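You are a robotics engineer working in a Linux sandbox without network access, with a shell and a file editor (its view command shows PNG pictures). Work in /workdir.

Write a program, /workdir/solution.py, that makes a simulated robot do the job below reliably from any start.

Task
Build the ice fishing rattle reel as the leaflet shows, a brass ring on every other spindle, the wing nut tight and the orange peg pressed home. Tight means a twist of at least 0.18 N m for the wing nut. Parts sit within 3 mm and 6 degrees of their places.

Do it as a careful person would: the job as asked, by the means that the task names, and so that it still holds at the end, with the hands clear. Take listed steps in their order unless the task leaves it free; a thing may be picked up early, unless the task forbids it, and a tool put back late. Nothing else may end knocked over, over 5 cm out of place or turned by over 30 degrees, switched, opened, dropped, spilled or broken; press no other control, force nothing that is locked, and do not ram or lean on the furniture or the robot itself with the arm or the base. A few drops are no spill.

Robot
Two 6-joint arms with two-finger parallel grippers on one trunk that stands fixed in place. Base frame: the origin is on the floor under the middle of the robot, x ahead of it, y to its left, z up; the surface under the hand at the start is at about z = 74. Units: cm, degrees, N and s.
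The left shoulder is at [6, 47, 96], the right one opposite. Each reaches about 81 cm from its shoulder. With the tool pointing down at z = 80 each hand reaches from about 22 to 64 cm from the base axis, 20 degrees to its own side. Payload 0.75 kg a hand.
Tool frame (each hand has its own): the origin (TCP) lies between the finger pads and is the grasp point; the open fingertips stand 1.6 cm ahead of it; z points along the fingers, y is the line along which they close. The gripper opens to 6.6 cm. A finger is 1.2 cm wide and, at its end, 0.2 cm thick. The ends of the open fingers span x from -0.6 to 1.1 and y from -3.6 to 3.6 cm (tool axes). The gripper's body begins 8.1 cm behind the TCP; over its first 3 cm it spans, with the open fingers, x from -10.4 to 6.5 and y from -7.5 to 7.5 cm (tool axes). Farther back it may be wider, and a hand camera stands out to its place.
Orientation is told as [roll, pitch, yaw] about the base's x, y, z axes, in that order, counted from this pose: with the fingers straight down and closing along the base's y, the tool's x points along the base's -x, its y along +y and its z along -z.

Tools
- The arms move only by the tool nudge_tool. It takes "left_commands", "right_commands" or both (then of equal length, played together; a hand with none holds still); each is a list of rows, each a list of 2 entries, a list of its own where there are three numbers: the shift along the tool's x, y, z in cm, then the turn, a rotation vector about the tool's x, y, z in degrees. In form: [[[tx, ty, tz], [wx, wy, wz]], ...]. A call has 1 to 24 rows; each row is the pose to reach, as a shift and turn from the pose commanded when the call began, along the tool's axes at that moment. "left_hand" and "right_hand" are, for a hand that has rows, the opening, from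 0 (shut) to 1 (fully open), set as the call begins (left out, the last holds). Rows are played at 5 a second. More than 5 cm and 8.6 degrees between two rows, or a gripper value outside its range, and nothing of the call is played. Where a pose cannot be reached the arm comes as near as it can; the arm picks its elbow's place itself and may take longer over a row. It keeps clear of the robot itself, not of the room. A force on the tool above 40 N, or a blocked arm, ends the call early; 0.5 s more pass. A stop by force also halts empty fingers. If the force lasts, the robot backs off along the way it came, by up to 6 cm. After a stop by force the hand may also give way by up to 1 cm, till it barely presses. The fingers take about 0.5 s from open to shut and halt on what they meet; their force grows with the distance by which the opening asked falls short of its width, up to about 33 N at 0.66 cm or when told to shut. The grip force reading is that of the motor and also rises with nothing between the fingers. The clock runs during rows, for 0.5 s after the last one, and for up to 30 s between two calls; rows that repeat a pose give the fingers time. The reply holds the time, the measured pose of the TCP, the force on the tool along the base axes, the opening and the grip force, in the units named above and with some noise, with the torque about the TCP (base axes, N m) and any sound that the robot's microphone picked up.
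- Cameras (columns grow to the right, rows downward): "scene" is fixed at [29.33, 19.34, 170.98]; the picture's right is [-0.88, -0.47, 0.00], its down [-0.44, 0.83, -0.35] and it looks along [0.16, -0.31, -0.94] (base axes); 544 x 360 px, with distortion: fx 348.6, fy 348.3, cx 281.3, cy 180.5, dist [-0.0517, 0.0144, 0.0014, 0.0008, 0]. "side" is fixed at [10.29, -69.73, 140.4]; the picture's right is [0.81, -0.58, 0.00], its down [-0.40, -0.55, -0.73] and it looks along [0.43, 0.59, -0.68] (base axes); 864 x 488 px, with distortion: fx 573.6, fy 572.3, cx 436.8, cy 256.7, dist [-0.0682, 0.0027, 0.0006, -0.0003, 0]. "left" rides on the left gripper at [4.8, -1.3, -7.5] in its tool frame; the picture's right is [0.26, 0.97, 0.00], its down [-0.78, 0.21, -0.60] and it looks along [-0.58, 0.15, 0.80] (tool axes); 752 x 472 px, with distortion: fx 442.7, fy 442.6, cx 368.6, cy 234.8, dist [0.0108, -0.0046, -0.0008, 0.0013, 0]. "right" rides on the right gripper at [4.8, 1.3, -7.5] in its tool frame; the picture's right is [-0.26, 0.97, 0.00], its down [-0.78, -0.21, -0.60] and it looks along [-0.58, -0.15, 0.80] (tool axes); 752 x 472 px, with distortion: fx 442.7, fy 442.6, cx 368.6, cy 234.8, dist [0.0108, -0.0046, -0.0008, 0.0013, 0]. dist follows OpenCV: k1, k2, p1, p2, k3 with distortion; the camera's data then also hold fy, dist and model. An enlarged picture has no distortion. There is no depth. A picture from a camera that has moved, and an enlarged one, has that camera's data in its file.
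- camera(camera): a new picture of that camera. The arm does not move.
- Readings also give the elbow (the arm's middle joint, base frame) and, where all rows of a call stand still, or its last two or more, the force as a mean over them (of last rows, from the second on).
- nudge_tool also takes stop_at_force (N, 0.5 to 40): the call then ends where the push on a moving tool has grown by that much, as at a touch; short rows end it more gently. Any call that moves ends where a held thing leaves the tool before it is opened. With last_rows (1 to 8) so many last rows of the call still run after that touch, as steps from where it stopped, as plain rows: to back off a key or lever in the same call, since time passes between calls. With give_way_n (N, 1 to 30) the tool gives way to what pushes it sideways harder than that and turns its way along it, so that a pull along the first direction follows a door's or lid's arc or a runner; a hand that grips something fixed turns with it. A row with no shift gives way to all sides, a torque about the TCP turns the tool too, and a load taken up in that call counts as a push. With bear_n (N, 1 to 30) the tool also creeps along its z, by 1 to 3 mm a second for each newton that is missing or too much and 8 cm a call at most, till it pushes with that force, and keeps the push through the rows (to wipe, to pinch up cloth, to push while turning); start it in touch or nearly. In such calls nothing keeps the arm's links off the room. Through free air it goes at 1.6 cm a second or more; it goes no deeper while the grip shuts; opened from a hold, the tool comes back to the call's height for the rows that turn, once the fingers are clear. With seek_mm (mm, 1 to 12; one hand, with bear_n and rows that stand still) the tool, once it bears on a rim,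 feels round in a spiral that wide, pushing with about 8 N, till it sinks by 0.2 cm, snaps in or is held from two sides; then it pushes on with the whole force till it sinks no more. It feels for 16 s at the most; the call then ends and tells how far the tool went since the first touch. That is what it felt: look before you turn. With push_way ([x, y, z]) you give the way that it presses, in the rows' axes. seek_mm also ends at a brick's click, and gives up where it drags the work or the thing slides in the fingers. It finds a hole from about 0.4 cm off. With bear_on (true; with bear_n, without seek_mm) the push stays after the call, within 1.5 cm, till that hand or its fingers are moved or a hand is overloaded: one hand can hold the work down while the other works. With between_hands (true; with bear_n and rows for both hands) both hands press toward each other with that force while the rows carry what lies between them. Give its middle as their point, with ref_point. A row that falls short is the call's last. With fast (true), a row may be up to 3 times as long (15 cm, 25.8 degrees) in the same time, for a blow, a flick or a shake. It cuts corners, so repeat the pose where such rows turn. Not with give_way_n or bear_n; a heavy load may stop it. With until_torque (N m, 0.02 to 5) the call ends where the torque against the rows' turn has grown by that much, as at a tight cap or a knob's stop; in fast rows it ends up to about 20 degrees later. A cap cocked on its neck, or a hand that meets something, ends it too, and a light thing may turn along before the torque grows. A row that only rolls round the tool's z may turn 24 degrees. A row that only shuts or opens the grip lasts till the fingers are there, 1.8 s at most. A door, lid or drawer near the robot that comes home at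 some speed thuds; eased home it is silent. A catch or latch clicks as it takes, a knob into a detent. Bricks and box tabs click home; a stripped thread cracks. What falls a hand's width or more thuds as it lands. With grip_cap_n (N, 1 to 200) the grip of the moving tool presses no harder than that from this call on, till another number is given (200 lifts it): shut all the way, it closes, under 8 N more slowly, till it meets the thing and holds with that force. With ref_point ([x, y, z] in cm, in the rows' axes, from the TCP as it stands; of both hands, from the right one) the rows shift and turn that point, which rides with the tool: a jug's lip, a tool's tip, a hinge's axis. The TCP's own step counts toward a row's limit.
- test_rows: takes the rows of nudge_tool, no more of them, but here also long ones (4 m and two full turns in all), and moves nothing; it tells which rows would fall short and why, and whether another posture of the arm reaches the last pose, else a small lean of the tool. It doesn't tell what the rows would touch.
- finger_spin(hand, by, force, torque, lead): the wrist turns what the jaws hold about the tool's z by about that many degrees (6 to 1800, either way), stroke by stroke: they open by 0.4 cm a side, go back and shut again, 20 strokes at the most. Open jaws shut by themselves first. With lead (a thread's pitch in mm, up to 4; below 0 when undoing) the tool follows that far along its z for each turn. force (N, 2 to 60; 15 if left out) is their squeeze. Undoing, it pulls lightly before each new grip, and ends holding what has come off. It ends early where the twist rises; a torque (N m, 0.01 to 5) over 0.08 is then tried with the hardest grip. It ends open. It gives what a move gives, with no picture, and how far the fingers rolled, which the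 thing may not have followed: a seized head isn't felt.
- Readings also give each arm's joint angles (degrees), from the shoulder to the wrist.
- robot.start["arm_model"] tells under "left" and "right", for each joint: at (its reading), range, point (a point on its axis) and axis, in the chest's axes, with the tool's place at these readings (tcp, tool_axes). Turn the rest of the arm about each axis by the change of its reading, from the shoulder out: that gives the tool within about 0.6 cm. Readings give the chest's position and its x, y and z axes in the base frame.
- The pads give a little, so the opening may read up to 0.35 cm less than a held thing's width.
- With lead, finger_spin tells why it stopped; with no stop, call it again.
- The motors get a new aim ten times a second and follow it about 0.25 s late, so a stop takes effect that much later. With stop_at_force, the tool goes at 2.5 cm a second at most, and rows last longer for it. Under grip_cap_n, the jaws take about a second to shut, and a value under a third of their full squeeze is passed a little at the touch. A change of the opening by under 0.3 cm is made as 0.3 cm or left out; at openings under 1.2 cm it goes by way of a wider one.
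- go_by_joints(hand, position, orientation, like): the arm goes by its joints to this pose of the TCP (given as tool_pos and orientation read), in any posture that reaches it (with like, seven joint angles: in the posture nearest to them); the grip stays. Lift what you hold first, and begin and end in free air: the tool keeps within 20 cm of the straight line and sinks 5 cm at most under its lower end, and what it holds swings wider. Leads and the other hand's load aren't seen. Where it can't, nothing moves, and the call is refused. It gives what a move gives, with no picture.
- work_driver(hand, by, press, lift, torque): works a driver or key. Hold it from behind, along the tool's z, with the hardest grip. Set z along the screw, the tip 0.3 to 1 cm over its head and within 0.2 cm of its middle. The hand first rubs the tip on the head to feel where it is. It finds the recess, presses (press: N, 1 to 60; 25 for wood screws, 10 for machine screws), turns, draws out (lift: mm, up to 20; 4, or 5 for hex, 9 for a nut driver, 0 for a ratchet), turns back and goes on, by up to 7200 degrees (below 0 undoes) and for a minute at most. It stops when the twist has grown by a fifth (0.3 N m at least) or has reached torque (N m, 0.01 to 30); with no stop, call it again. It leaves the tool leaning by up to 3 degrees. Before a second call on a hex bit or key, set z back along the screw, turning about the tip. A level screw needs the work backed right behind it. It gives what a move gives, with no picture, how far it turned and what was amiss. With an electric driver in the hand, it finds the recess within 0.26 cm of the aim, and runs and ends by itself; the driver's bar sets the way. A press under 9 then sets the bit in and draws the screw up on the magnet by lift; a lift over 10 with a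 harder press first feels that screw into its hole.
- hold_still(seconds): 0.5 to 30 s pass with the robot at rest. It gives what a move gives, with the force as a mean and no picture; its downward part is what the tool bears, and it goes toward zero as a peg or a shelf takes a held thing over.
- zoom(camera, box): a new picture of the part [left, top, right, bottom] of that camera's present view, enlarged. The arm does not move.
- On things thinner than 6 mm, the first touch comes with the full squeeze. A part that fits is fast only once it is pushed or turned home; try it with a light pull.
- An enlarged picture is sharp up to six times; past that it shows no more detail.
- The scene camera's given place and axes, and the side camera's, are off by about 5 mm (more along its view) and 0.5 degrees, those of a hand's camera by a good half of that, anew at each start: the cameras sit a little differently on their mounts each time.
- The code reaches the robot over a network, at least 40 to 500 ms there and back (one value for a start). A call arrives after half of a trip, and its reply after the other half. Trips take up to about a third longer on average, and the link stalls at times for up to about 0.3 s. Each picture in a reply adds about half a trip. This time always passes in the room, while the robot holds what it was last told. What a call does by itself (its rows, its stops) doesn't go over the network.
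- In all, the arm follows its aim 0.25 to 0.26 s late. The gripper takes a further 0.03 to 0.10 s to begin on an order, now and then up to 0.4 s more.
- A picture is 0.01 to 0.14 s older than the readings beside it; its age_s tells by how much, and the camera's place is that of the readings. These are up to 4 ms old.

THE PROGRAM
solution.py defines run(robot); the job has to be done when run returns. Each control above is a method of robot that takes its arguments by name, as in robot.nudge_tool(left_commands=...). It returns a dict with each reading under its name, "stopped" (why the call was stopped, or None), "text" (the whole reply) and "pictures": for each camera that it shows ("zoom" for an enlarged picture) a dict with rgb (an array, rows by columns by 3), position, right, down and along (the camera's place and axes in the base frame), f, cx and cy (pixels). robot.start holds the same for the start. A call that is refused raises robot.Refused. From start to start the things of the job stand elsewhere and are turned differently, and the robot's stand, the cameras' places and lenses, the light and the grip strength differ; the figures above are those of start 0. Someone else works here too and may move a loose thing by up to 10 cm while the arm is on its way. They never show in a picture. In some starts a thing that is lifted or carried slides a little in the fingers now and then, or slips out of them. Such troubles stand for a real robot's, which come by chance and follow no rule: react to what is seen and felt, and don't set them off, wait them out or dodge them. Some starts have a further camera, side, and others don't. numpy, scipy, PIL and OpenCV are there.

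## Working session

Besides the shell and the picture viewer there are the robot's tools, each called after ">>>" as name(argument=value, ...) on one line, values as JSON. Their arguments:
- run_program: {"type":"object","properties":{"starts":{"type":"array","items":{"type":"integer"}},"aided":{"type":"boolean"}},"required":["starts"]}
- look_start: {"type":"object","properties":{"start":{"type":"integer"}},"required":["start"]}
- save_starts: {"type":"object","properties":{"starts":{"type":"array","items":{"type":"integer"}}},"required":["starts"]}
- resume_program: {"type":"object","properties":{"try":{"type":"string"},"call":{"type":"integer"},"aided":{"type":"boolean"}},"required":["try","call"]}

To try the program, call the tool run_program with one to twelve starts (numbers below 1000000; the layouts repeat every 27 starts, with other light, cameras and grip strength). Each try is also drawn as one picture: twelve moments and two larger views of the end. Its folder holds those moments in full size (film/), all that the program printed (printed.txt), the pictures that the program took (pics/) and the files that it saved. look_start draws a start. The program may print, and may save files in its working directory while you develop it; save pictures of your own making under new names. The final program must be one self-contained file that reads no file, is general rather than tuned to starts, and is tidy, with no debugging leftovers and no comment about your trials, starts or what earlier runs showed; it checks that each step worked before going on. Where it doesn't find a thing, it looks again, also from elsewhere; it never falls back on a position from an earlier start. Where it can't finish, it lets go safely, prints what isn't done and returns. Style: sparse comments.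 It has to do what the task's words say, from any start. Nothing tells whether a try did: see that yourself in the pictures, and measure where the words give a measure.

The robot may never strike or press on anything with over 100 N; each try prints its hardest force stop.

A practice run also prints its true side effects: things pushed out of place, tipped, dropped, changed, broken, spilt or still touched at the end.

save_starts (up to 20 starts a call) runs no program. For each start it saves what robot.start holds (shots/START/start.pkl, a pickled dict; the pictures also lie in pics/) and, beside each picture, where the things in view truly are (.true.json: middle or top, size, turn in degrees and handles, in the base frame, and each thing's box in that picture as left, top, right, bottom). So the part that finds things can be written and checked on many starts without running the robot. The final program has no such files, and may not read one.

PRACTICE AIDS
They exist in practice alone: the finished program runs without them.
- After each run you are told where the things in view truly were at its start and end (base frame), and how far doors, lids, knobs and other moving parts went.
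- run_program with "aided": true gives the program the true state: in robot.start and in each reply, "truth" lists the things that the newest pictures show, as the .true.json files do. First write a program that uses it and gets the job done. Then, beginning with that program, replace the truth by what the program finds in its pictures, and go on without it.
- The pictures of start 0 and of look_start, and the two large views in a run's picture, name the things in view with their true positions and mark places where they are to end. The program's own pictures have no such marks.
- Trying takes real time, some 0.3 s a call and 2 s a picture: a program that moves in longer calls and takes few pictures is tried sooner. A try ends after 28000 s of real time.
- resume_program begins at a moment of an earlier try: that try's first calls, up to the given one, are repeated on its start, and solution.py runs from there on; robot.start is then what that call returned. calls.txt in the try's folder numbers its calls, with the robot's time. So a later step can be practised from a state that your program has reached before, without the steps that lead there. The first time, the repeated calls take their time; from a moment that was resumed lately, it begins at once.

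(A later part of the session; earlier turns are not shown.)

```bash
cd /workdir && cat src/55_survey.py src/60_plan.py
```

```text
# ---------------------------------------------------------------- the view from above

SCALE = 11
NEAR, FAR = np.array([12., -58]), np.array([86., 66])


def from_above(picture, camera, zoom=None):
    """Redraws a picture as if its camera looked straight down, sharpened by enlargements; gives it and its camera."""
    eye = camera.at()[:3, 3]
    y, x = np.meshgrid(np.arange(FAR[1], NEAR[1], -1 / SCALE), np.arange(FAR[0], NEAR[0], -1 / SCALE))
    points = apply(inv(camera.at()), np.stack([x, y, 0 * x + TABLE], -1))
    spots = picture.pixel(points)
    shown = picture.shows(spots) & (np.hypot(x - eye[0], y - eye[1]) < 1.3 * (eye[2] - TABLE))
    plain = sample(picture.rgb, spots) * shown[..., None].astype('u1')
    rgb = plain.copy()
    if zoom:
        size = picture.size / min(6, SCALE * np.median(points[..., 2]) / picture.f[0])
        for box in tiles(spots[shown & (x > 17) & (x < 75)][::37], size, picture.size):
            tile = zoom(box)
            uv = tile.pixel(points)
            inside = tile.shows(uv, 1) & shown
            fine = sample(tile.rgb, uv)[inside]
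            if len(fine):
                rgb[inside] = (fine * np.median((plain[inside] + 1.) / (fine + 1.), axis=0)).clip(0, 255)
    view = Picture(dict(rgb=rgb, position=eye, right=[0, -1, 0], down=[-1, 0, 0], along=[0, 0, -1],
                        f=SCALE * (eye[2] - TABLE), cx=SCALE * (FAR[1] - eye[1]), cy=SCALE * (FAR[0] - eye[0])))
    return view, Seat(camera, inv(camera.at()) @ view.T)


def tiles(spots, size, limit):
    """Overlapping boxes of one size that cover these pixels."""
    step = size - 10
    for v in np.arange(spots[:, 1].min(), spots[:, 1].max(), step[1]):
        row = spots[(spots[:, 1] >= v) & (spots[:, 1] <= v + step[1]), 0]
        for u in np.arange(row.min(), row.max(), step[0]):
            corner = np.clip([u - 5, v - 5], 0, limit - size)
            yield [int(c) for c in np.r_[corner, corner + size]]


def colours(picture):
    """For each colour, from 0 to 1, how much each pixel stands out from the bench in that way."""
    def ramp(v, low, high):
        return np.clip((v - low) / (high - low), 0, 1)
    level = np.log(cv2.GaussianBlur(picture.rgb, (0, 0), .8).astype('f4') + 6)
    ground = cv2.medianBlur(cv2.resize(picture.rgb, None, fx=1 / 8, fy=1 / 8, interpolation=cv2.INTER_AREA), 31)
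    light = (level - np.log(cv2.resize(ground, level.shape[1::-1]).astype('f4') + 6)).mean(2)
    r, g, b = cv2.split(level - np.median(level[picture.rgb.any(2)], axis=0))
    plain = 1 - ramp(r - b, .12, .3)
    slope = np.linalg.norm(np.dstack([cv2.Sobel(picture.tone, -1, k, 1 - k) for k in (0, 1)]), axis=2) / 8
    glints = ramp(cv2.GaussianBlur(slope, (0, 0), 1.5), 5, 14)
    return {'tan': 1 - plain, 'red': ramp(r - g, .3, .55), 'green': ramp(g - r, .08, .25),
            'white': plain * ramp(light, .1, .25), 'black': plain * ramp(-light, .22, .5),
            'steel': glints, 'brass': glints * (1 - .35 * plain)}


def silhouette(picture, points):
    mask, uv = np.zeros(picture.size[::-1], 'u1'), picture.pixel(points[points[:, 2] > 2])
    return cv2.fillConvexPoly(mask, cv2.convexHull(uv.round().astype('i4')), 1) if len(uv) else mask


def on_bench(picture, uv, height=0.):
    """The points at this height that show in these pixels of the view from above."""
    depth = picture.T[2, 3] - TABLE - height
    return apply(picture.T, np.insert((np.asarray(uv) - picture.centre) / picture.f, 2, 1, axis=-1) * depth)


def find_leaflet(picture):
    """The pose of the middle of the leaflet's foot."""
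    blue = cv2.blur(picture.rgb[..., 2], (3, 3))
    far = blue[:len(blue) // 3]
    paper = blue > (np.percentile(far, 95) + np.median(blue[blue > 0])) / 2
    paper = cv2.morphologyEx(paper.astype('u1'), cv2.MORPH_CLOSE, np.ones((7, 7)))
    paper = cv2.morphologyEx(paper, cv2.MORPH_OPEN, np.ones((5, 5)))
    outlines = cv2.findContours(paper, cv2.RETR_EXTERNAL, cv2.CHAIN_APPROX_SIMPLE)[0]
    hull = cv2.convexHull(max(outlines, key=lambda c: cv2.contourArea(c) * (c[:, 0, 1].min() < len(far))))
    corners = on_bench(picture, cv2.approxPolyDP(hull, .8 * SCALE, True)[:, 0])
    a, b = max(zip(corners, np.roll(corners, -1, axis=0)), key=lambda side: side[1][1] - side[0][1])
    return upright(*(a + b)[:2] / 2, TABLE, bearing(b - a) - np.pi / 2)


def find_edge(picture):
    """How far ahead of the robot the bench begins."""
    slope = np.linalg.norm(picture.tone[4:] - picture.tone[:-4], axis=2)[:, 27 * SCALE:-24 * SCALE]
    slope = np.median(cv2.dilate(slope, np.ones((7, 1))), axis=1)
    x = FAR[0] - (np.arange(len(slope)) + 5) / SCALE
    return np.r_[x[(x < 34) & (slope > 9 + 1.3 * np.median(slope))], 16][0]


def likely_places(picture, stain, shape, period, count):
    """The poses on the bench at which the shape's footprint is most filled and least surrounded by its colour."""
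    low = shape.skin[shape.skin[:, 2] < 3.3]
    size, height = np.linalg.norm(low[:, :2], axis=1).max(), low[:, 2].max() * .7
    step = 1 if size < 2.5 else 2 if size < 5 else 4
    stain = cv2.resize(stain, None, fx=1 / step, fy=1 / step, interpolation=cv2.INTER_AREA)
    r, rim = int((size + 1.2) * SCALE / step), int(.9 * SCALE / step)
    turns = spaced(0, period, min(1.2 / size, .4))[:-1] if period else [0.]
    scores = []
    for a in turns:
        inner = np.zeros((2 * r + 1, 2 * r + 1), 'f4')
        cv2.fillConvexPoly(inner, cv2.convexHull(np.round(r - (low @ rz(a).T)[:, 1::-1] * SCALE / step).astype('i4')), 1)
        outer = cv2.dilate(inner, cv2.getStructuringElement(cv2.MORPH_ELLIPSE, (2 * rim + 1,) * 2)) - inner
        scores.append(cv2.filter2D(stain, -1, inner / inner.sum() - outer / outer.sum()))
    score, ways, places = np.max(scores, 0), np.argmax(scores, 0), []
    while len(places) < count and score.max() > .15:
        v, u = np.unravel_index(score.argmax(), score.shape)
        x, y, _ = on_bench(picture, (np.array([u, v]) + .5) * step - .5, height)
        places.append(upright(x, y, TABLE, turns[ways[v, u]]))
        cv2.circle(score, (int(u), int(v)), max(r // 3, int(2 * SCALE / step)), 0, -1)
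    return places


class Surveyor(Bench):
    def __init__(self, robot):
        super().__init__(robot)
        self.scene = Frame(self.belief, None, Picture(robot.start['pictures']['scene']).T, spread(.5, 1, .5, .5))
        self.leaflet = self.edge = None
        counts = {'disc': 2, 'ring': 3, 'spindle': 6}
        self.parts = {name: [self.add(name) for _ in range(counts.get(name, 1))] for name in KINDS}
        self.base, self.rack, self.tray = (self.parts[name][0] for name in ('reel arm', 'rack', 'tray'))
        for spindle, T in zip(self.parts['spindle'], RACK_SEATS):
            spindle.put(self.rack, T, spread(.1, .02, 1.5, 0))
        for name, T in TRAY_SEATS.items():
            self.parts[name][0].put(self.tray, T, spread(.15, .02, .1, 0))

    def loose(self):
        return [t for t in self.things if t.parent is None]

    def whole(self, thing):
        """The shape of a thing with all that sits on it."""
        return Group(*[(t.shape, inv(thing.at()) @ t.at()) for t in self.things if thing in t.hosts()])

    def glance(self, view, camera, thing):
        """The arguments for finding a thing, with all on it, in a view from above."""
        shape, back = self.whole(thing), inv(camera.at())
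        uv = view.pixel(apply(back @ thing.at(), shape.skin))
        near = [t for t in self.things if thing not in t.hosts() and np.linalg.norm(t.place() - thing.place()) < 25]
        return dict(picture=view.crop((uv.min(0) + uv.max(0)) / 2, np.ptp(uv, axis=0) / 2 + 5 * SCALE), camera=camera,
                    thing=thing, shape=shape, cover=Group(*[(t.shape, back @ t.at()) for t in near]))

    def locate(self, view, camera, stains, thing):
        """Looks for a lost thing all over the bench, save where other things are."""
        back = inv(camera.at())
        taken = (~view.rgb.any(2)).astype('u1')
        taken[int((FAR[0] - self.edge + 3) * SCALE):] = 1
        solids = [(t.shape.skin, t.at()) for t in self.things if not t.lost()] + [(LEAFLET.points, self.leaflet.at())]
        solids += [(shape.points, arm.at() @ T) for arm in self.arms for shape, T in jaws(arm.width)]
        for points, T in solids:
            taken |= silhouette(view, apply(back @ T, points))
        stain = stains[thing.kind.colour] * (1 - cv2.dilate(taken, np.ones((9, 9))))
        shape, best = self.whole(thing), (.75, None)
        for lie in thing.kind.lies:
            period = thing.period if lie is STANDING else 2 * np.pi
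            turn = 0 if not period else 30 if period < 2 else 60 / np.ptp(shape.skin, axis=0).max() ** .7
            for T in likely_places(view, stain, Group((shape, lie)), period, 5):
                thing.put(None, T, spread(.6, .02, .1, turn), lie)
                score, found = match(**self.glance(view, camera, thing))
                if score > .5:
                    fill = cv2.mean(stain, silhouette(view, apply(found[1], shape.skin)))[0]
                    TRACE('note', '    ', thing.name, T[:2, 3], round(fill, 2), round(score, 2), level=1.5)
                    if fill > .3 and score + .4 * fill > best[0]:
                        T = camera.at() @ found[1] @ inv(lie)
                        best = score + .4 * fill, (upright(*T[:2, 3], TABLE, yaw_of(T)), spread(1, .02, .1, min(turn, 9)), lie)
        if best[1]:
            thing.put(None, *best[1])
        if not (best[1] and sight(**self.glance(view, camera, thing), least=.4)):
            thing.lose()

    def locate_lost(self, view, camera):
        stains = colours(view)
        for thing in self.loose():
            if thing.lost():
                self.locate(view, camera, stains, thing)

    def take_stock(self):
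        """Finds all loose things with the scene camera: first where they were, else anywhere."""
        view, camera = from_above(Picture(self.robot.camera(camera='scene')['pictures']['scene']), self.scene,
                                  lambda box: Picture(self.robot.zoom(camera='scene', box=box)['pictures']['zoom']))
        if self.leaflet is None:
            self.leaflet, self.edge = Seat(self.scene, inv(self.scene.at()) @ find_leaflet(view)), find_edge(view)
        for thing in self.loose():
            if not thing.lost():
                thing.loosen(spread(.3, 0, 0, 2 if thing.period or thing.lying() else 0))
                if not sight(**self.glance(view, camera, thing), least=.58):
                    thing.lose()
        self.locate_lost(view, camera)
        TRACE('stock', self, view, camera)


# ---------------------------------------------------------------- choosing grasps and places

FLOOR = TABLE + 14.5
SPIN = 15 * DEG
TILTS = np.array([0, 10, 20, 28, 35, 41, 46, -10, -20]) * DEG
SLANTS = np.array([30, 38, 46, 54, 62, 70, 90]) * DEG
HOUSING_CORNERS = np.vstack([block.corners for block in HOUSING])
HOUSING_EDGES = np.vstack([block.points[::6] for block in HOUSING])

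# Hold: the tool's pose in a part's frame. Target: the goal's frame, how the part lies in it, the turn after which the
# goal is the same, the height at which the part meets its seat, and the heights from which it may be let go.
Hold = collections.namedtuple('Hold', 'T width cost')
Target = collections.namedtuple('Target', 'T lie period entry drops', defaults=(STANDING, 0, 0, [0]))
Plan = collections.namedtuple('Plan', 'cost arm hold turn drop')


class Obstacles:
    """The things near a place, as points that the gripper has to stay clear of."""

    def __init__(self, bench, place, but=(), more=()):
        skins = [apply(T, shape.skin) for shape, T in [(t.shape, t.at()) for t in bench.things if t not in but] + list(more)]
        skins = [P[np.linalg.norm((P - place)[:, :2], axis=1) < 24] for P in skins]
        skins = [P for P in skins if len(P)] + [np.zeros((1, 3))]
        self.points, self.starts = np.vstack(skins), np.cumsum([0] + [len(P) for P in skins[:-1]])
        self.leaflet = bench.leaflet.at()

    def cost(self, T, width):
        P = apply(inv(T), self.points)
        P[:, 1] = np.abs(P[:, 1])
        body = np.min([block.distance(P) for block in HOUSING], axis=0)
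        P[:, 1] -= width / 2
        fingers = np.minimum(FINGER.distance(P), KNUCKLE.distance(P))
        body = np.r_[np.minimum.reduceat(body, self.starts), apply(T, HOUSING_CORNERS)[:, 2].min() - TABLE,
                     leaflet_gap(self.leaflet, T, width) - .5]
        fingers = np.minimum.reduceat(fingers, self.starts)
        if body.min() < .5 or fingers.min() < .08:
            return np.inf
        return (np.maximum(2 - body, 0) ** 2).sum() + 6 * (np.maximum(.7 - fingers, 0) ** 2).sum()


def leaflet_gap(leaflet, T, width):
    tips = [(x, y, 1.6) for x in (-.3, .8) for y in (-width / 2, width / 2)]
    return LEAFLET.distance(apply(inv(leaflet) @ T, np.vstack([HOUSING_EDGES, tips]))).min()


def strain(arm, *poses):
    """A cost for the postures of these poses; infinite where the arm cannot take them well."""
    Q = [arm.joints(T) for T in poses]
    least = min(margin(q) for q in Q)
    if least < 0:
        return np.inf
    return 3 * max(1 - least / (14 * DEG), 0) ** 2 + .25 * Q[0][3] ** 2 + .1 * Q[0][5] ** 2


def holds(thing):
    """The ways to take a thing as it rests now."""
    def hold(spin, tilt, tip, width, cost):
        R = facing(spin * SPIN, tilt)
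        return Hold(pose(tip - R @ FINGERTIP, R), width, cost)
    kind = thing.kind
    if thing.lying():
        return [hold(spin, way * a, [thing.shape.radius - .15 - .5 * np.cos(a), 0, max(kind.grip, thing.shape.high * .45)],
                     kind.width, (a - 50 * DEG) ** 2) for spin, way in ((0, 1), (12, -1)) for a in SLANTS]
    grips = [(spin, kind.width, 0) for spin in range(24)]
    if kind.shape is NUT:
        grips = [(spin, kind.width, 0) for spin in (6, 18)] + [(spin, BOSS, 1.5) for spin in (23, 0, 1, 11, 12, 13)]
    height = max(kind.grip, TABLE + .1 - thing.place()[2])
    return [hold(spin, tilt, (height + .5 * abs(np.sin(tilt))) * UP, width, cost + 2 * (tilt - 15 * DEG) ** 2)
            for spin, width, cost in grips for tilt in TILTS]


def backed(T, distance):
    return T @ pose((0, 0, -distance))


def aloft(T, hang=0.):
    return shifted(T, max(FLOOR + hang - apply(T, FINGERTIP)[2], 0) * UP)


def stand_off(thing):
    return 9. if thing.name in ('disc', 'reel arm') else 5.


def pick_cost(arm, thing, hold, around):
    T = thing.at() @ hold.T
    view = backed(T, stand_off(thing))
    cost = hold.cost + strain(arm, T, view, aloft(view), aloft(T, thing.kind.grip))
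    for step in (T, backed(T, 2.5), view, shifted(T, 2.5 * UP), shifted(T, 6 * UP)):
        cost += around.cost(step, hold.width + 1.4) * (1 if step is T else .2) if cost < np.inf else 0
    return cost


def easiest_pick(bench, thing, more=()):
    around = Obstacles(bench, thing.place(), [thing], more)
    return min(pick_cost(arm, thing, hold, around) for arm in bench.arms for hold in holds(thing))


def put_cost(arm, T, width, hang, target, around):
    """Gives the cost of letting a thing go from the tool's pose T, and from how high that is best done."""
    cost, drops = strain(arm, T, aloft(shifted(T, (target.entry + 3) * UP), hang)), target.drops
    if cost == np.inf:
        return cost, 0
    heights = np.r_[drops, spaced(drops[-1], max(target.entry, drops[-1]) + 2, 2)[1:]]
    costs = np.array([around.cost(shifted(T, h * UP), width + .9) for h in heights])
    return min((cost + costs[k:].max() + .35 * h, h) for k, h in enumerate(drops))


def plan(bench, thing, target, but=()):
    """The best arm, hold, turn about the goal's axis and height of release; None if there is no way."""
    here, there = (Obstacles(bench, T[:3, 3], [thing, *but]) for T in (thing.at(), target.T))
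    picks = [(pick_cost(arm, thing, hold, here) + .3 * (arm is not bench.busy) + bench.dislike(thing, arm, hold), arm, hold)
             for arm in bench.arms for hold in holds(thing)]
    best, known = Plan(np.inf, None, None, 0, 0), {}
    for first, arm, hold in sorted(picks, key=lambda pick: pick[0]):
        if first >= best.cost:
            break
        for turn in np.arange(0, 2 * np.pi - .01, target.period or SPIN):
            T = target.T @ pose(R=rz(turn)) @ target.lie @ hold.T
            key = arm.side, hold.width, tuple(T.round(3).ravel())
            if key not in known:
                known[key] = put_cost(arm, T, hold.width, thing.kind.grip, target, there)
            if first + known[key][0] < best.cost:
                best = Plan(first + known[key][0], arm, hold, turn, known[key][1])
    TRACE('planned', thing, best)
    return best if best.arm else None


def grid(bench, step):
    x, y = np.meshgrid(np.arange(bench.edge + 3, 58, step), np.arange(-50, 50, step))
    return np.c_[x.ravel(), y.ravel(), 0 * x.ravel() + TABLE]


def gaps(points, shape, T):
    """How far each point is from the shape, seen from above."""
    return cKDTree(apply(T, shape.skin)[:, :2]).query(points[..., :2])[0]


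def reaches(bench, points):
    return [np.linalg.norm((points - arm.shoulder)[..., :2], axis=-1) for arm in bench.arms]


def over(value, limit):
    return np.maximum(value - limit, 0)


def sites(bench):
    """Poses for the reel arm, the best first: both arms reach it, one of them upright, and there is room around it."""
    base = bench.base
    axles = np.vstack([base.place(), grid(bench, 1.)])
    left, right = reaches(bench, axles)
    near = np.minimum(left, right)
    cost = .12 * over(near, 52) ** 2 + .04 * over(left, 62) ** 2 + .05 * over(right, 59) ** 2
    cost += 1.5 * (np.arange(len(axles)) > 0) + .02 * np.linalg.norm(axles - base.place(), axis=1)
    usable = (near < 56.5) & (left < 69) & (right < 66.5) & (axles[:, 0] > bench.edge + 4.5)
    axles, turns = axles[usable], np.arange(-8, 9) * SPIN
    along = np.array([heading(yaw_of(base.at()) + a) for a in turns])
    spine = axles[:, None, None] + np.linspace(0, 15, 6)[:, None] * along[:, None]
    half_width = np.linspace(6, 2.2, 6)
    cost = cost[usable, None] + .5 * turns ** 2 + 1.5 * ((turns != 0) & (np.flatnonzero(usable) == 0)[:, None])
    cost += 9 * over(bench.edge + 3, spine[:, :, -1, 0]) + .03 * over(np.minimum(*reaches(bench, spine[:, :, -1])), 60) ** 2
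    cost += 9 * over(5, LEAFLET.distance(apply(inv(bench.leaflet.at()), spine[:, :, -1])))
    for thing in bench.things:
        if base in thing.hosts() or thing.lost():
            continue
        gap = gaps(spine, thing.shape, thing.at())
        room, to_axle = (gap - half_width).min(-1), gap[..., 0]
        if thing in (bench.rack, bench.tray):
            cost += 40 * over(1.2, room) + .3 * over(2.5, room)
        elif thing.parent is not None:
            cost += .06 * over(12, to_axle) ** 2
        else:
            crowding = .25 * over(3, room) ** 2 + .05 * over(11, to_axle) ** 2
            cost += np.where(room < 1.3, 4 if thing.name == 'disc' else 1.6, np.minimum(crowding, 1.6))
    for k in np.argsort(cost, axis=None)[:400]:
        i, j = np.unravel_index(k, cost.shape)
        if cost[i, j] < 25:
            yield cost[i, j], pose(axles[i], rz(bearing(along[j])))


def spots(bench, thing, site):
    """Free places on the bench, well within one arm's reach and away from the reel's site; the best first."""
    points = grid(bench, 2.)
    size = thing.shape.radius if thing.name == 'disc' else 2.5
    others = [(t.shape, t.at()) for t in bench.things if t is not thing] + [(FINISHED, site)]
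    room = np.min([gaps(points, shape, T) for shape, T in others], axis=0) - size
    room = np.minimum(room, np.minimum(LEAFLET.distance(apply(inv(bench.leaflet.at()), points)) - size - 3,
                                       2 * (points[:, 0] - bench.edge - size)))
    for arm, reach in zip(bench.arms, reaches(bench, points)):
        cost = .15 * over(7, room) ** 2 + 99 * (room < 1.5) + .02 * (reach - 42) ** 2 + over(np.abs(points[:, 1]), 42)
        cost += .05 * over(18 + size, np.linalg.norm(points - site[:3, 3], axis=1)) ** 2
        cost += .03 * np.linalg.norm(points - thing.place(), axis=1)
        k = cost.argmin()
        yield cost[k] + np.linalg.norm(thing.place() - arm.shoulder) / 9, pose(points[k], rz(bearing(arm.shoulder - points[k])))
```

```bash
cd /workdir && cat src/70_moves.py
```

```text
# ---------------------------------------------------------------- picking and placing

class Worker(Surveyor):
    def __init__(self, robot):
        super().__init__(robot)
        self.busy = self.cage = None
        self.tried = []

    def dislike(self, thing, arm, hold):
        """A cost for taking a thing much as it was taken before."""
        R = (thing.at() @ hold.T)[:3, :3]
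        return sum(1.2 for t, a, old in self.tried if t is thing and a is arm and np.linalg.norm(logm(old.T @ R)) < .3)

    def travel(self, arm, goal, **options):
        here, hang = arm.at(), arm.load.kind.grip + .5 if arm.load else 0
        if np.linalg.norm((here - goal)[:2, 3]) < 1 and np.abs(arm.joints(goal) - arm.q).max() < 30 * DEG:
            return arm.glide(goal, 2.5, **options)
        for rise in (0, 5, 10):
            up, above = (aloft(T, hang) for T in (here, goal))
            start, end = (arm.joints(T) for T in (up, above))
            swing = arm.arc(start, end, FLOOR + hang + rise)
            if not self.leaflet or min(leaflet_gap(self.leaflet.at(), arm.at(q), FULL_OPENING) for q in swing) > 1:
                break
        arm.follow(arm.line(here, up, 2.5) + swing + arm.line(above, goal, 2.5), **options)

    def park(self, arm):
        self.travel(arm, pose([26, 52 * arm.sign, 102], facing(20 * DEG * arm.sign, 0)))

    def use(self, arm):
        if self.busy not in (None, arm):
            self.park(self.busy)
        self.busy = arm

    def nearest_arm(self, place):
        return min(self.arms, key=lambda arm: np.linalg.norm(place - arm.shoulder))

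    def survey(self):
        """Finds all loose things with the scene camera, and those still missing with the hands' cameras."""
        self.use(None)
        self.take_stock()
        for arm, radius, angle in itertools.product(self.arms, (27, 42), (0, 35, 70)):
            if not any(t.lost() for t in self.things):
                return
            way = -arm.sign * angle * DEG
            self.use(arm)
            self.travel(arm, pose(arm.shoulder + radius * heading(way) + 6 * UP, facing(way, -10 * DEG)),
                        **({} if arm.load else {'opening': FULL_OPENING}))
            self.locate_lost(*from_above(arm.picture(), arm.camera))

    def inspect(self, arm, target, distance, things, turn=0., tilt=15 * DEG):
        """Looks at these things from where the first of them shows well."""
        self.use(arm)
        around, radial, q = Obstacles(self, target), bearing(target - arm.shoulder), arm.q
        views = [(viewpoint(target, radial + turn + a, t, distance), .5 * a * a + 3 * (t - tilt) ** 2)
                 for a in np.arange(-4, 5) * 20 * DEG for t in TILTS]
        views = sorted(((cost + strain(arm, T, aloft(T)), k, T) for k, (T, cost) in enumerate(views)))
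        best = np.inf, None
        for cost, _, T in views:
            if cost >= best[0]:
                break
            cost += around.cost(T, FULL_OPENING) + 99 * (arm.load is not None and apply(T, FINGERTIP)[2] < FLOOR)
            if cost < best[0]:
                arm.q = arm.joints(T)
                best = min(best, (cost + over(3, self.shown(arm.first, arm.camera, things[0])), T), key=lambda v: v[0])
        arm.q = q
        if best[0] > 99:
            return [False] * len(things)
        self.travel(arm, best[1], **({} if arm.load else {'opening': FULL_OPENING}))
        return self.see(arm, *things)

    def pick(self, thing, way):
        arm, hold = way.arm, way.hold
        wide, bias = min(hold.width + 1.4, FULL_OPENING), np.zeros(3)
        self.use(arm)
        self.tried.append((thing, arm, (thing.at() @ hold.T)[:3, :3]))
        view = backed(thing.at() @ hold.T, stand_off(thing))
        self.travel(arm, view, opening=FULL_OPENING if thing.name in ('disc', 'reel arm') else wide)
        if not self.see(arm, thing)[0]:
            if not self.inspect(arm, thing.place(), 22, [thing], tilt=0)[0]:
                raise Trouble(f'the {thing.name} is not where it was', thing)
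            self.travel(arm, backed(thing.at() @ hold.T, stand_off(thing)), opening=wide)
        for _ in range(3):
            T = shifted(thing.at() @ hold.T, bias)
            near = backed(T, 2)
            arm.follow(arm.line(arm.at(), near, 1.5) + arm.line(near, T, .5), opening=wide, free=False)
            miss = arm.tip() - apply(thing.at() @ hold.T, FINGERTIP)
            TRACE('note', '  land', miss, level=1 if np.linalg.norm(miss) > .25 else 1.2)
            if np.linalg.norm(miss) < .25:
                break
            bias -= .5 * miss.clip(-.4, .4)
        held = inv(arm.at()) @ thing.at()
        arm.grip(0)
        TRACE('note', '  gripped', thing.name, arm.width, offset(inv(hold.T), held)[:3], level=1.2)
        if abs(arm.width - hold.width + .15) > .4:
            raise Trouble(f'the fingers did not close on the {thing.name}', thing)
        held[1, 3] -= apply(held, thing.kind.grip * UP)[1]
        on_reel = self.base in thing.hosts()[1:]
        thing.put(arm, held, spread(.15, .12, 3, 3 if thing.period else 0))
        arm.load = thing
        arm.glide(shifted(arm.at(), 1.6 * UP), .5, free=False)
        if on_reel:
            self.jostle()

    def look_in_hand(self, arm, marks=()):
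        """Finds the held part anew, and with it what it is to go on; tells whether one of those was found."""
        part = arm.load
        part.loosen(spread(.15, .15, 2.5, 1.5 if part.period else 0))
        found = self.see(arm, part, *marks)
        if not found[0] and not self.see(arm, part)[0]:
            raise Trouble(f'the {part.name} is not held as it was')
        return any(found[1:])

    def lower(self, arm, seat, height, step, bias=0., **options):
        """Brings the held part to a height over its seat; gives where its foot then is, from that point."""
        goal = seat.at() @ at_height(height)
        arm.glide(shifted(goal, bias) @ inv(arm.load.local()), step, **options)
        miss = arm.load.place() - goal[:3, 3]
        TRACE('note', f'  lower {height:.2f}', miss, level=1.2)
        return miss

    def hover(self, arm, seat, entry, marks):
        """Brings the held part over its seat, and sees how the two stand to each other."""
        part = arm.load
        view = seat.at() @ at_height(entry + 2.2) @ inv(part.local())
        self.travel(arm, shifted(view, 10 * unit(view[:3, 0] * [1, 1, 0]) * (part.name == 'disc')))
        if not self.look_in_hand(arm, marks):
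            if not any(self.inspect(arm, seat.place(), 27, marks)):
                raise Trouble('the reel is not where it was')
            self.travel(arm, seat.at() @ at_height(entry + 2.2) @ inv(part.local()))
            self.look_in_hand(arm)
        if part.name == 'disc':
            self.lower(arm, seat, entry + 2.2, 2)

    def line_up(self, arm, seat, height):
        """Stops with the held part just over its seat; gives the aim's correction with which that came right."""
        bias = np.zeros(3)
        for _ in range(4):
            miss = self.lower(arm, seat, height, .5, bias)
            bias -= .4 * miss * [1, 1, 0]
            if np.linalg.norm(miss[:2]) < .17:
                break
            self.lower(arm, seat, height + 1.2, .6, free=False)
        return bias

    def enter(self, arm, seat, entry, depth, marks):
        """Starts the held part into or onto its seat; pressing down pushes outward, so it aims a little inward."""
        inward = -heading(bearing(seat.place() - arm.shoulder))
        for attempt in range(5):
            self.hover(arm, seat, entry, marks)
            bias = self.line_up(arm, seat, entry + .5) + .04 * (1 + attempt % 3) * inward
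            short = self.lower(arm, seat, entry - depth, .3, bias, free=False)[2]
            TRACE('note', '  enter', arm.load.name, attempt, round(short, 2), level=1)
            if short < depth - (.25 if arm.load.name == 'peg' else .42):
                return
            self.lower(arm, seat, entry + 1.6, .6, free=False)
            self.jostle()
        raise Trouble(f'the {arm.load.name} did not go on')

    def jostle(self):
        """Whatever touches the reel may shift it and turn its cage."""
        self.base.loosen(spread(.15, 0, 0, 1))
        if self.cage:
            self.cage.loosen(spread(0, 0, .1, 2))

    def release(self, arm, parent, T, doubt, lie=STANDING):
        part, arm.load = arm.load, None
        part.put(parent, T, doubt, lie)
        arm.grip(min(arm.width + 1.05, FULL_OPENING), rows=2)

    def set_down(self, arm, goal, lie):
        """Lays the held part on the bench."""
        part = arm.load
        self.travel(arm, goal @ at_height(2.5) @ lie @ inv(part.local()))
        self.look_in_hand(arm)
        arm.glide(goal @ at_height(-.05) @ lie @ inv(part.local()), .5, free=False)
        T = part.at() @ inv(lie)
        self.release(arm, None, upright(*T[:2, 3], TABLE, yaw_of(T)), spread(.4, .02, .1, 5), lie)
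        arm.glide(shifted(arm.at(), 2.5 * UP), .8, free=False)

    def shift(self, part, site):
        """Moves a part to where it is out of the way and easy to take."""
        lie = part.lie if part.name in ('peg', 'spindle') else STANDING
        for _, spot in sorted(spots(self, part, site), key=lambda s: s[0]):
            for target in (Target(spot @ pose(R=rz(a * DEG)), lie, 2 * np.pi) for a in (0, 40, -40, 80, -80, 120, -120)) \
                    if lie is not STANDING else [Target(spot)]:
                way = plan(self, part, target)
                if way:
                    TRACE('note', 'SHIFT', LOG['plan'], 'to', spot[:2, 3])
                    self.pick(part, way)
                    return self.set_down(way.arm, target.T @ pose(R=rz(way.turn)), lie)
        raise Trouble(f'the {part.name} cannot be reached')

    def carry_reel(self, site, way):
        """Carries the reel arm by its axle, just clear of what it passes over."""
        arm, base = way.arm, self.base
        self.pick(base, way)
        swing = arm.arc(arm.q, arm.joints(site @ at_height(1.6) @ inv(base.local())), 0)
        swept = cKDTree(np.vstack([apply(arm.at(q) @ base.local(), BOARD.skin)[:, :2] for q in swing]))
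        passed = np.vstack([apply(t.at(), t.shape.skin) for t in self.things if base not in t.hosts()])
        lift = np.r_[passed[swept.query(passed[:, :2])[0] < 1.5, 2] - TABLE, 0].max() + 3
        arm.glide(shifted(arm.at(), (lift - 1.6) * UP), .8)
        arm.follow(arm.arc(arm.q, arm.joints(site @ at_height(lift) @ way.hold.T), arm.tip()[2] - .5))
        base.loosen(spread(.3, .3, 4, 3))
        self.see(arm, base)
        TRACE('note', '  reel in hand: lift', round(lift, 1), 'lean', round(lean(base.at()) / DEG, 1), base.place())
        arm.glide(site @ inv(base.local()), .5, free=False)
        self.release(arm, None, upright(*base.place()[:2], TABLE, yaw_of(base.at())), spread(.5, .02, .1, 5))
        arm.glide(shifted(arm.at(), 3 * UP), .8, free=False)
```

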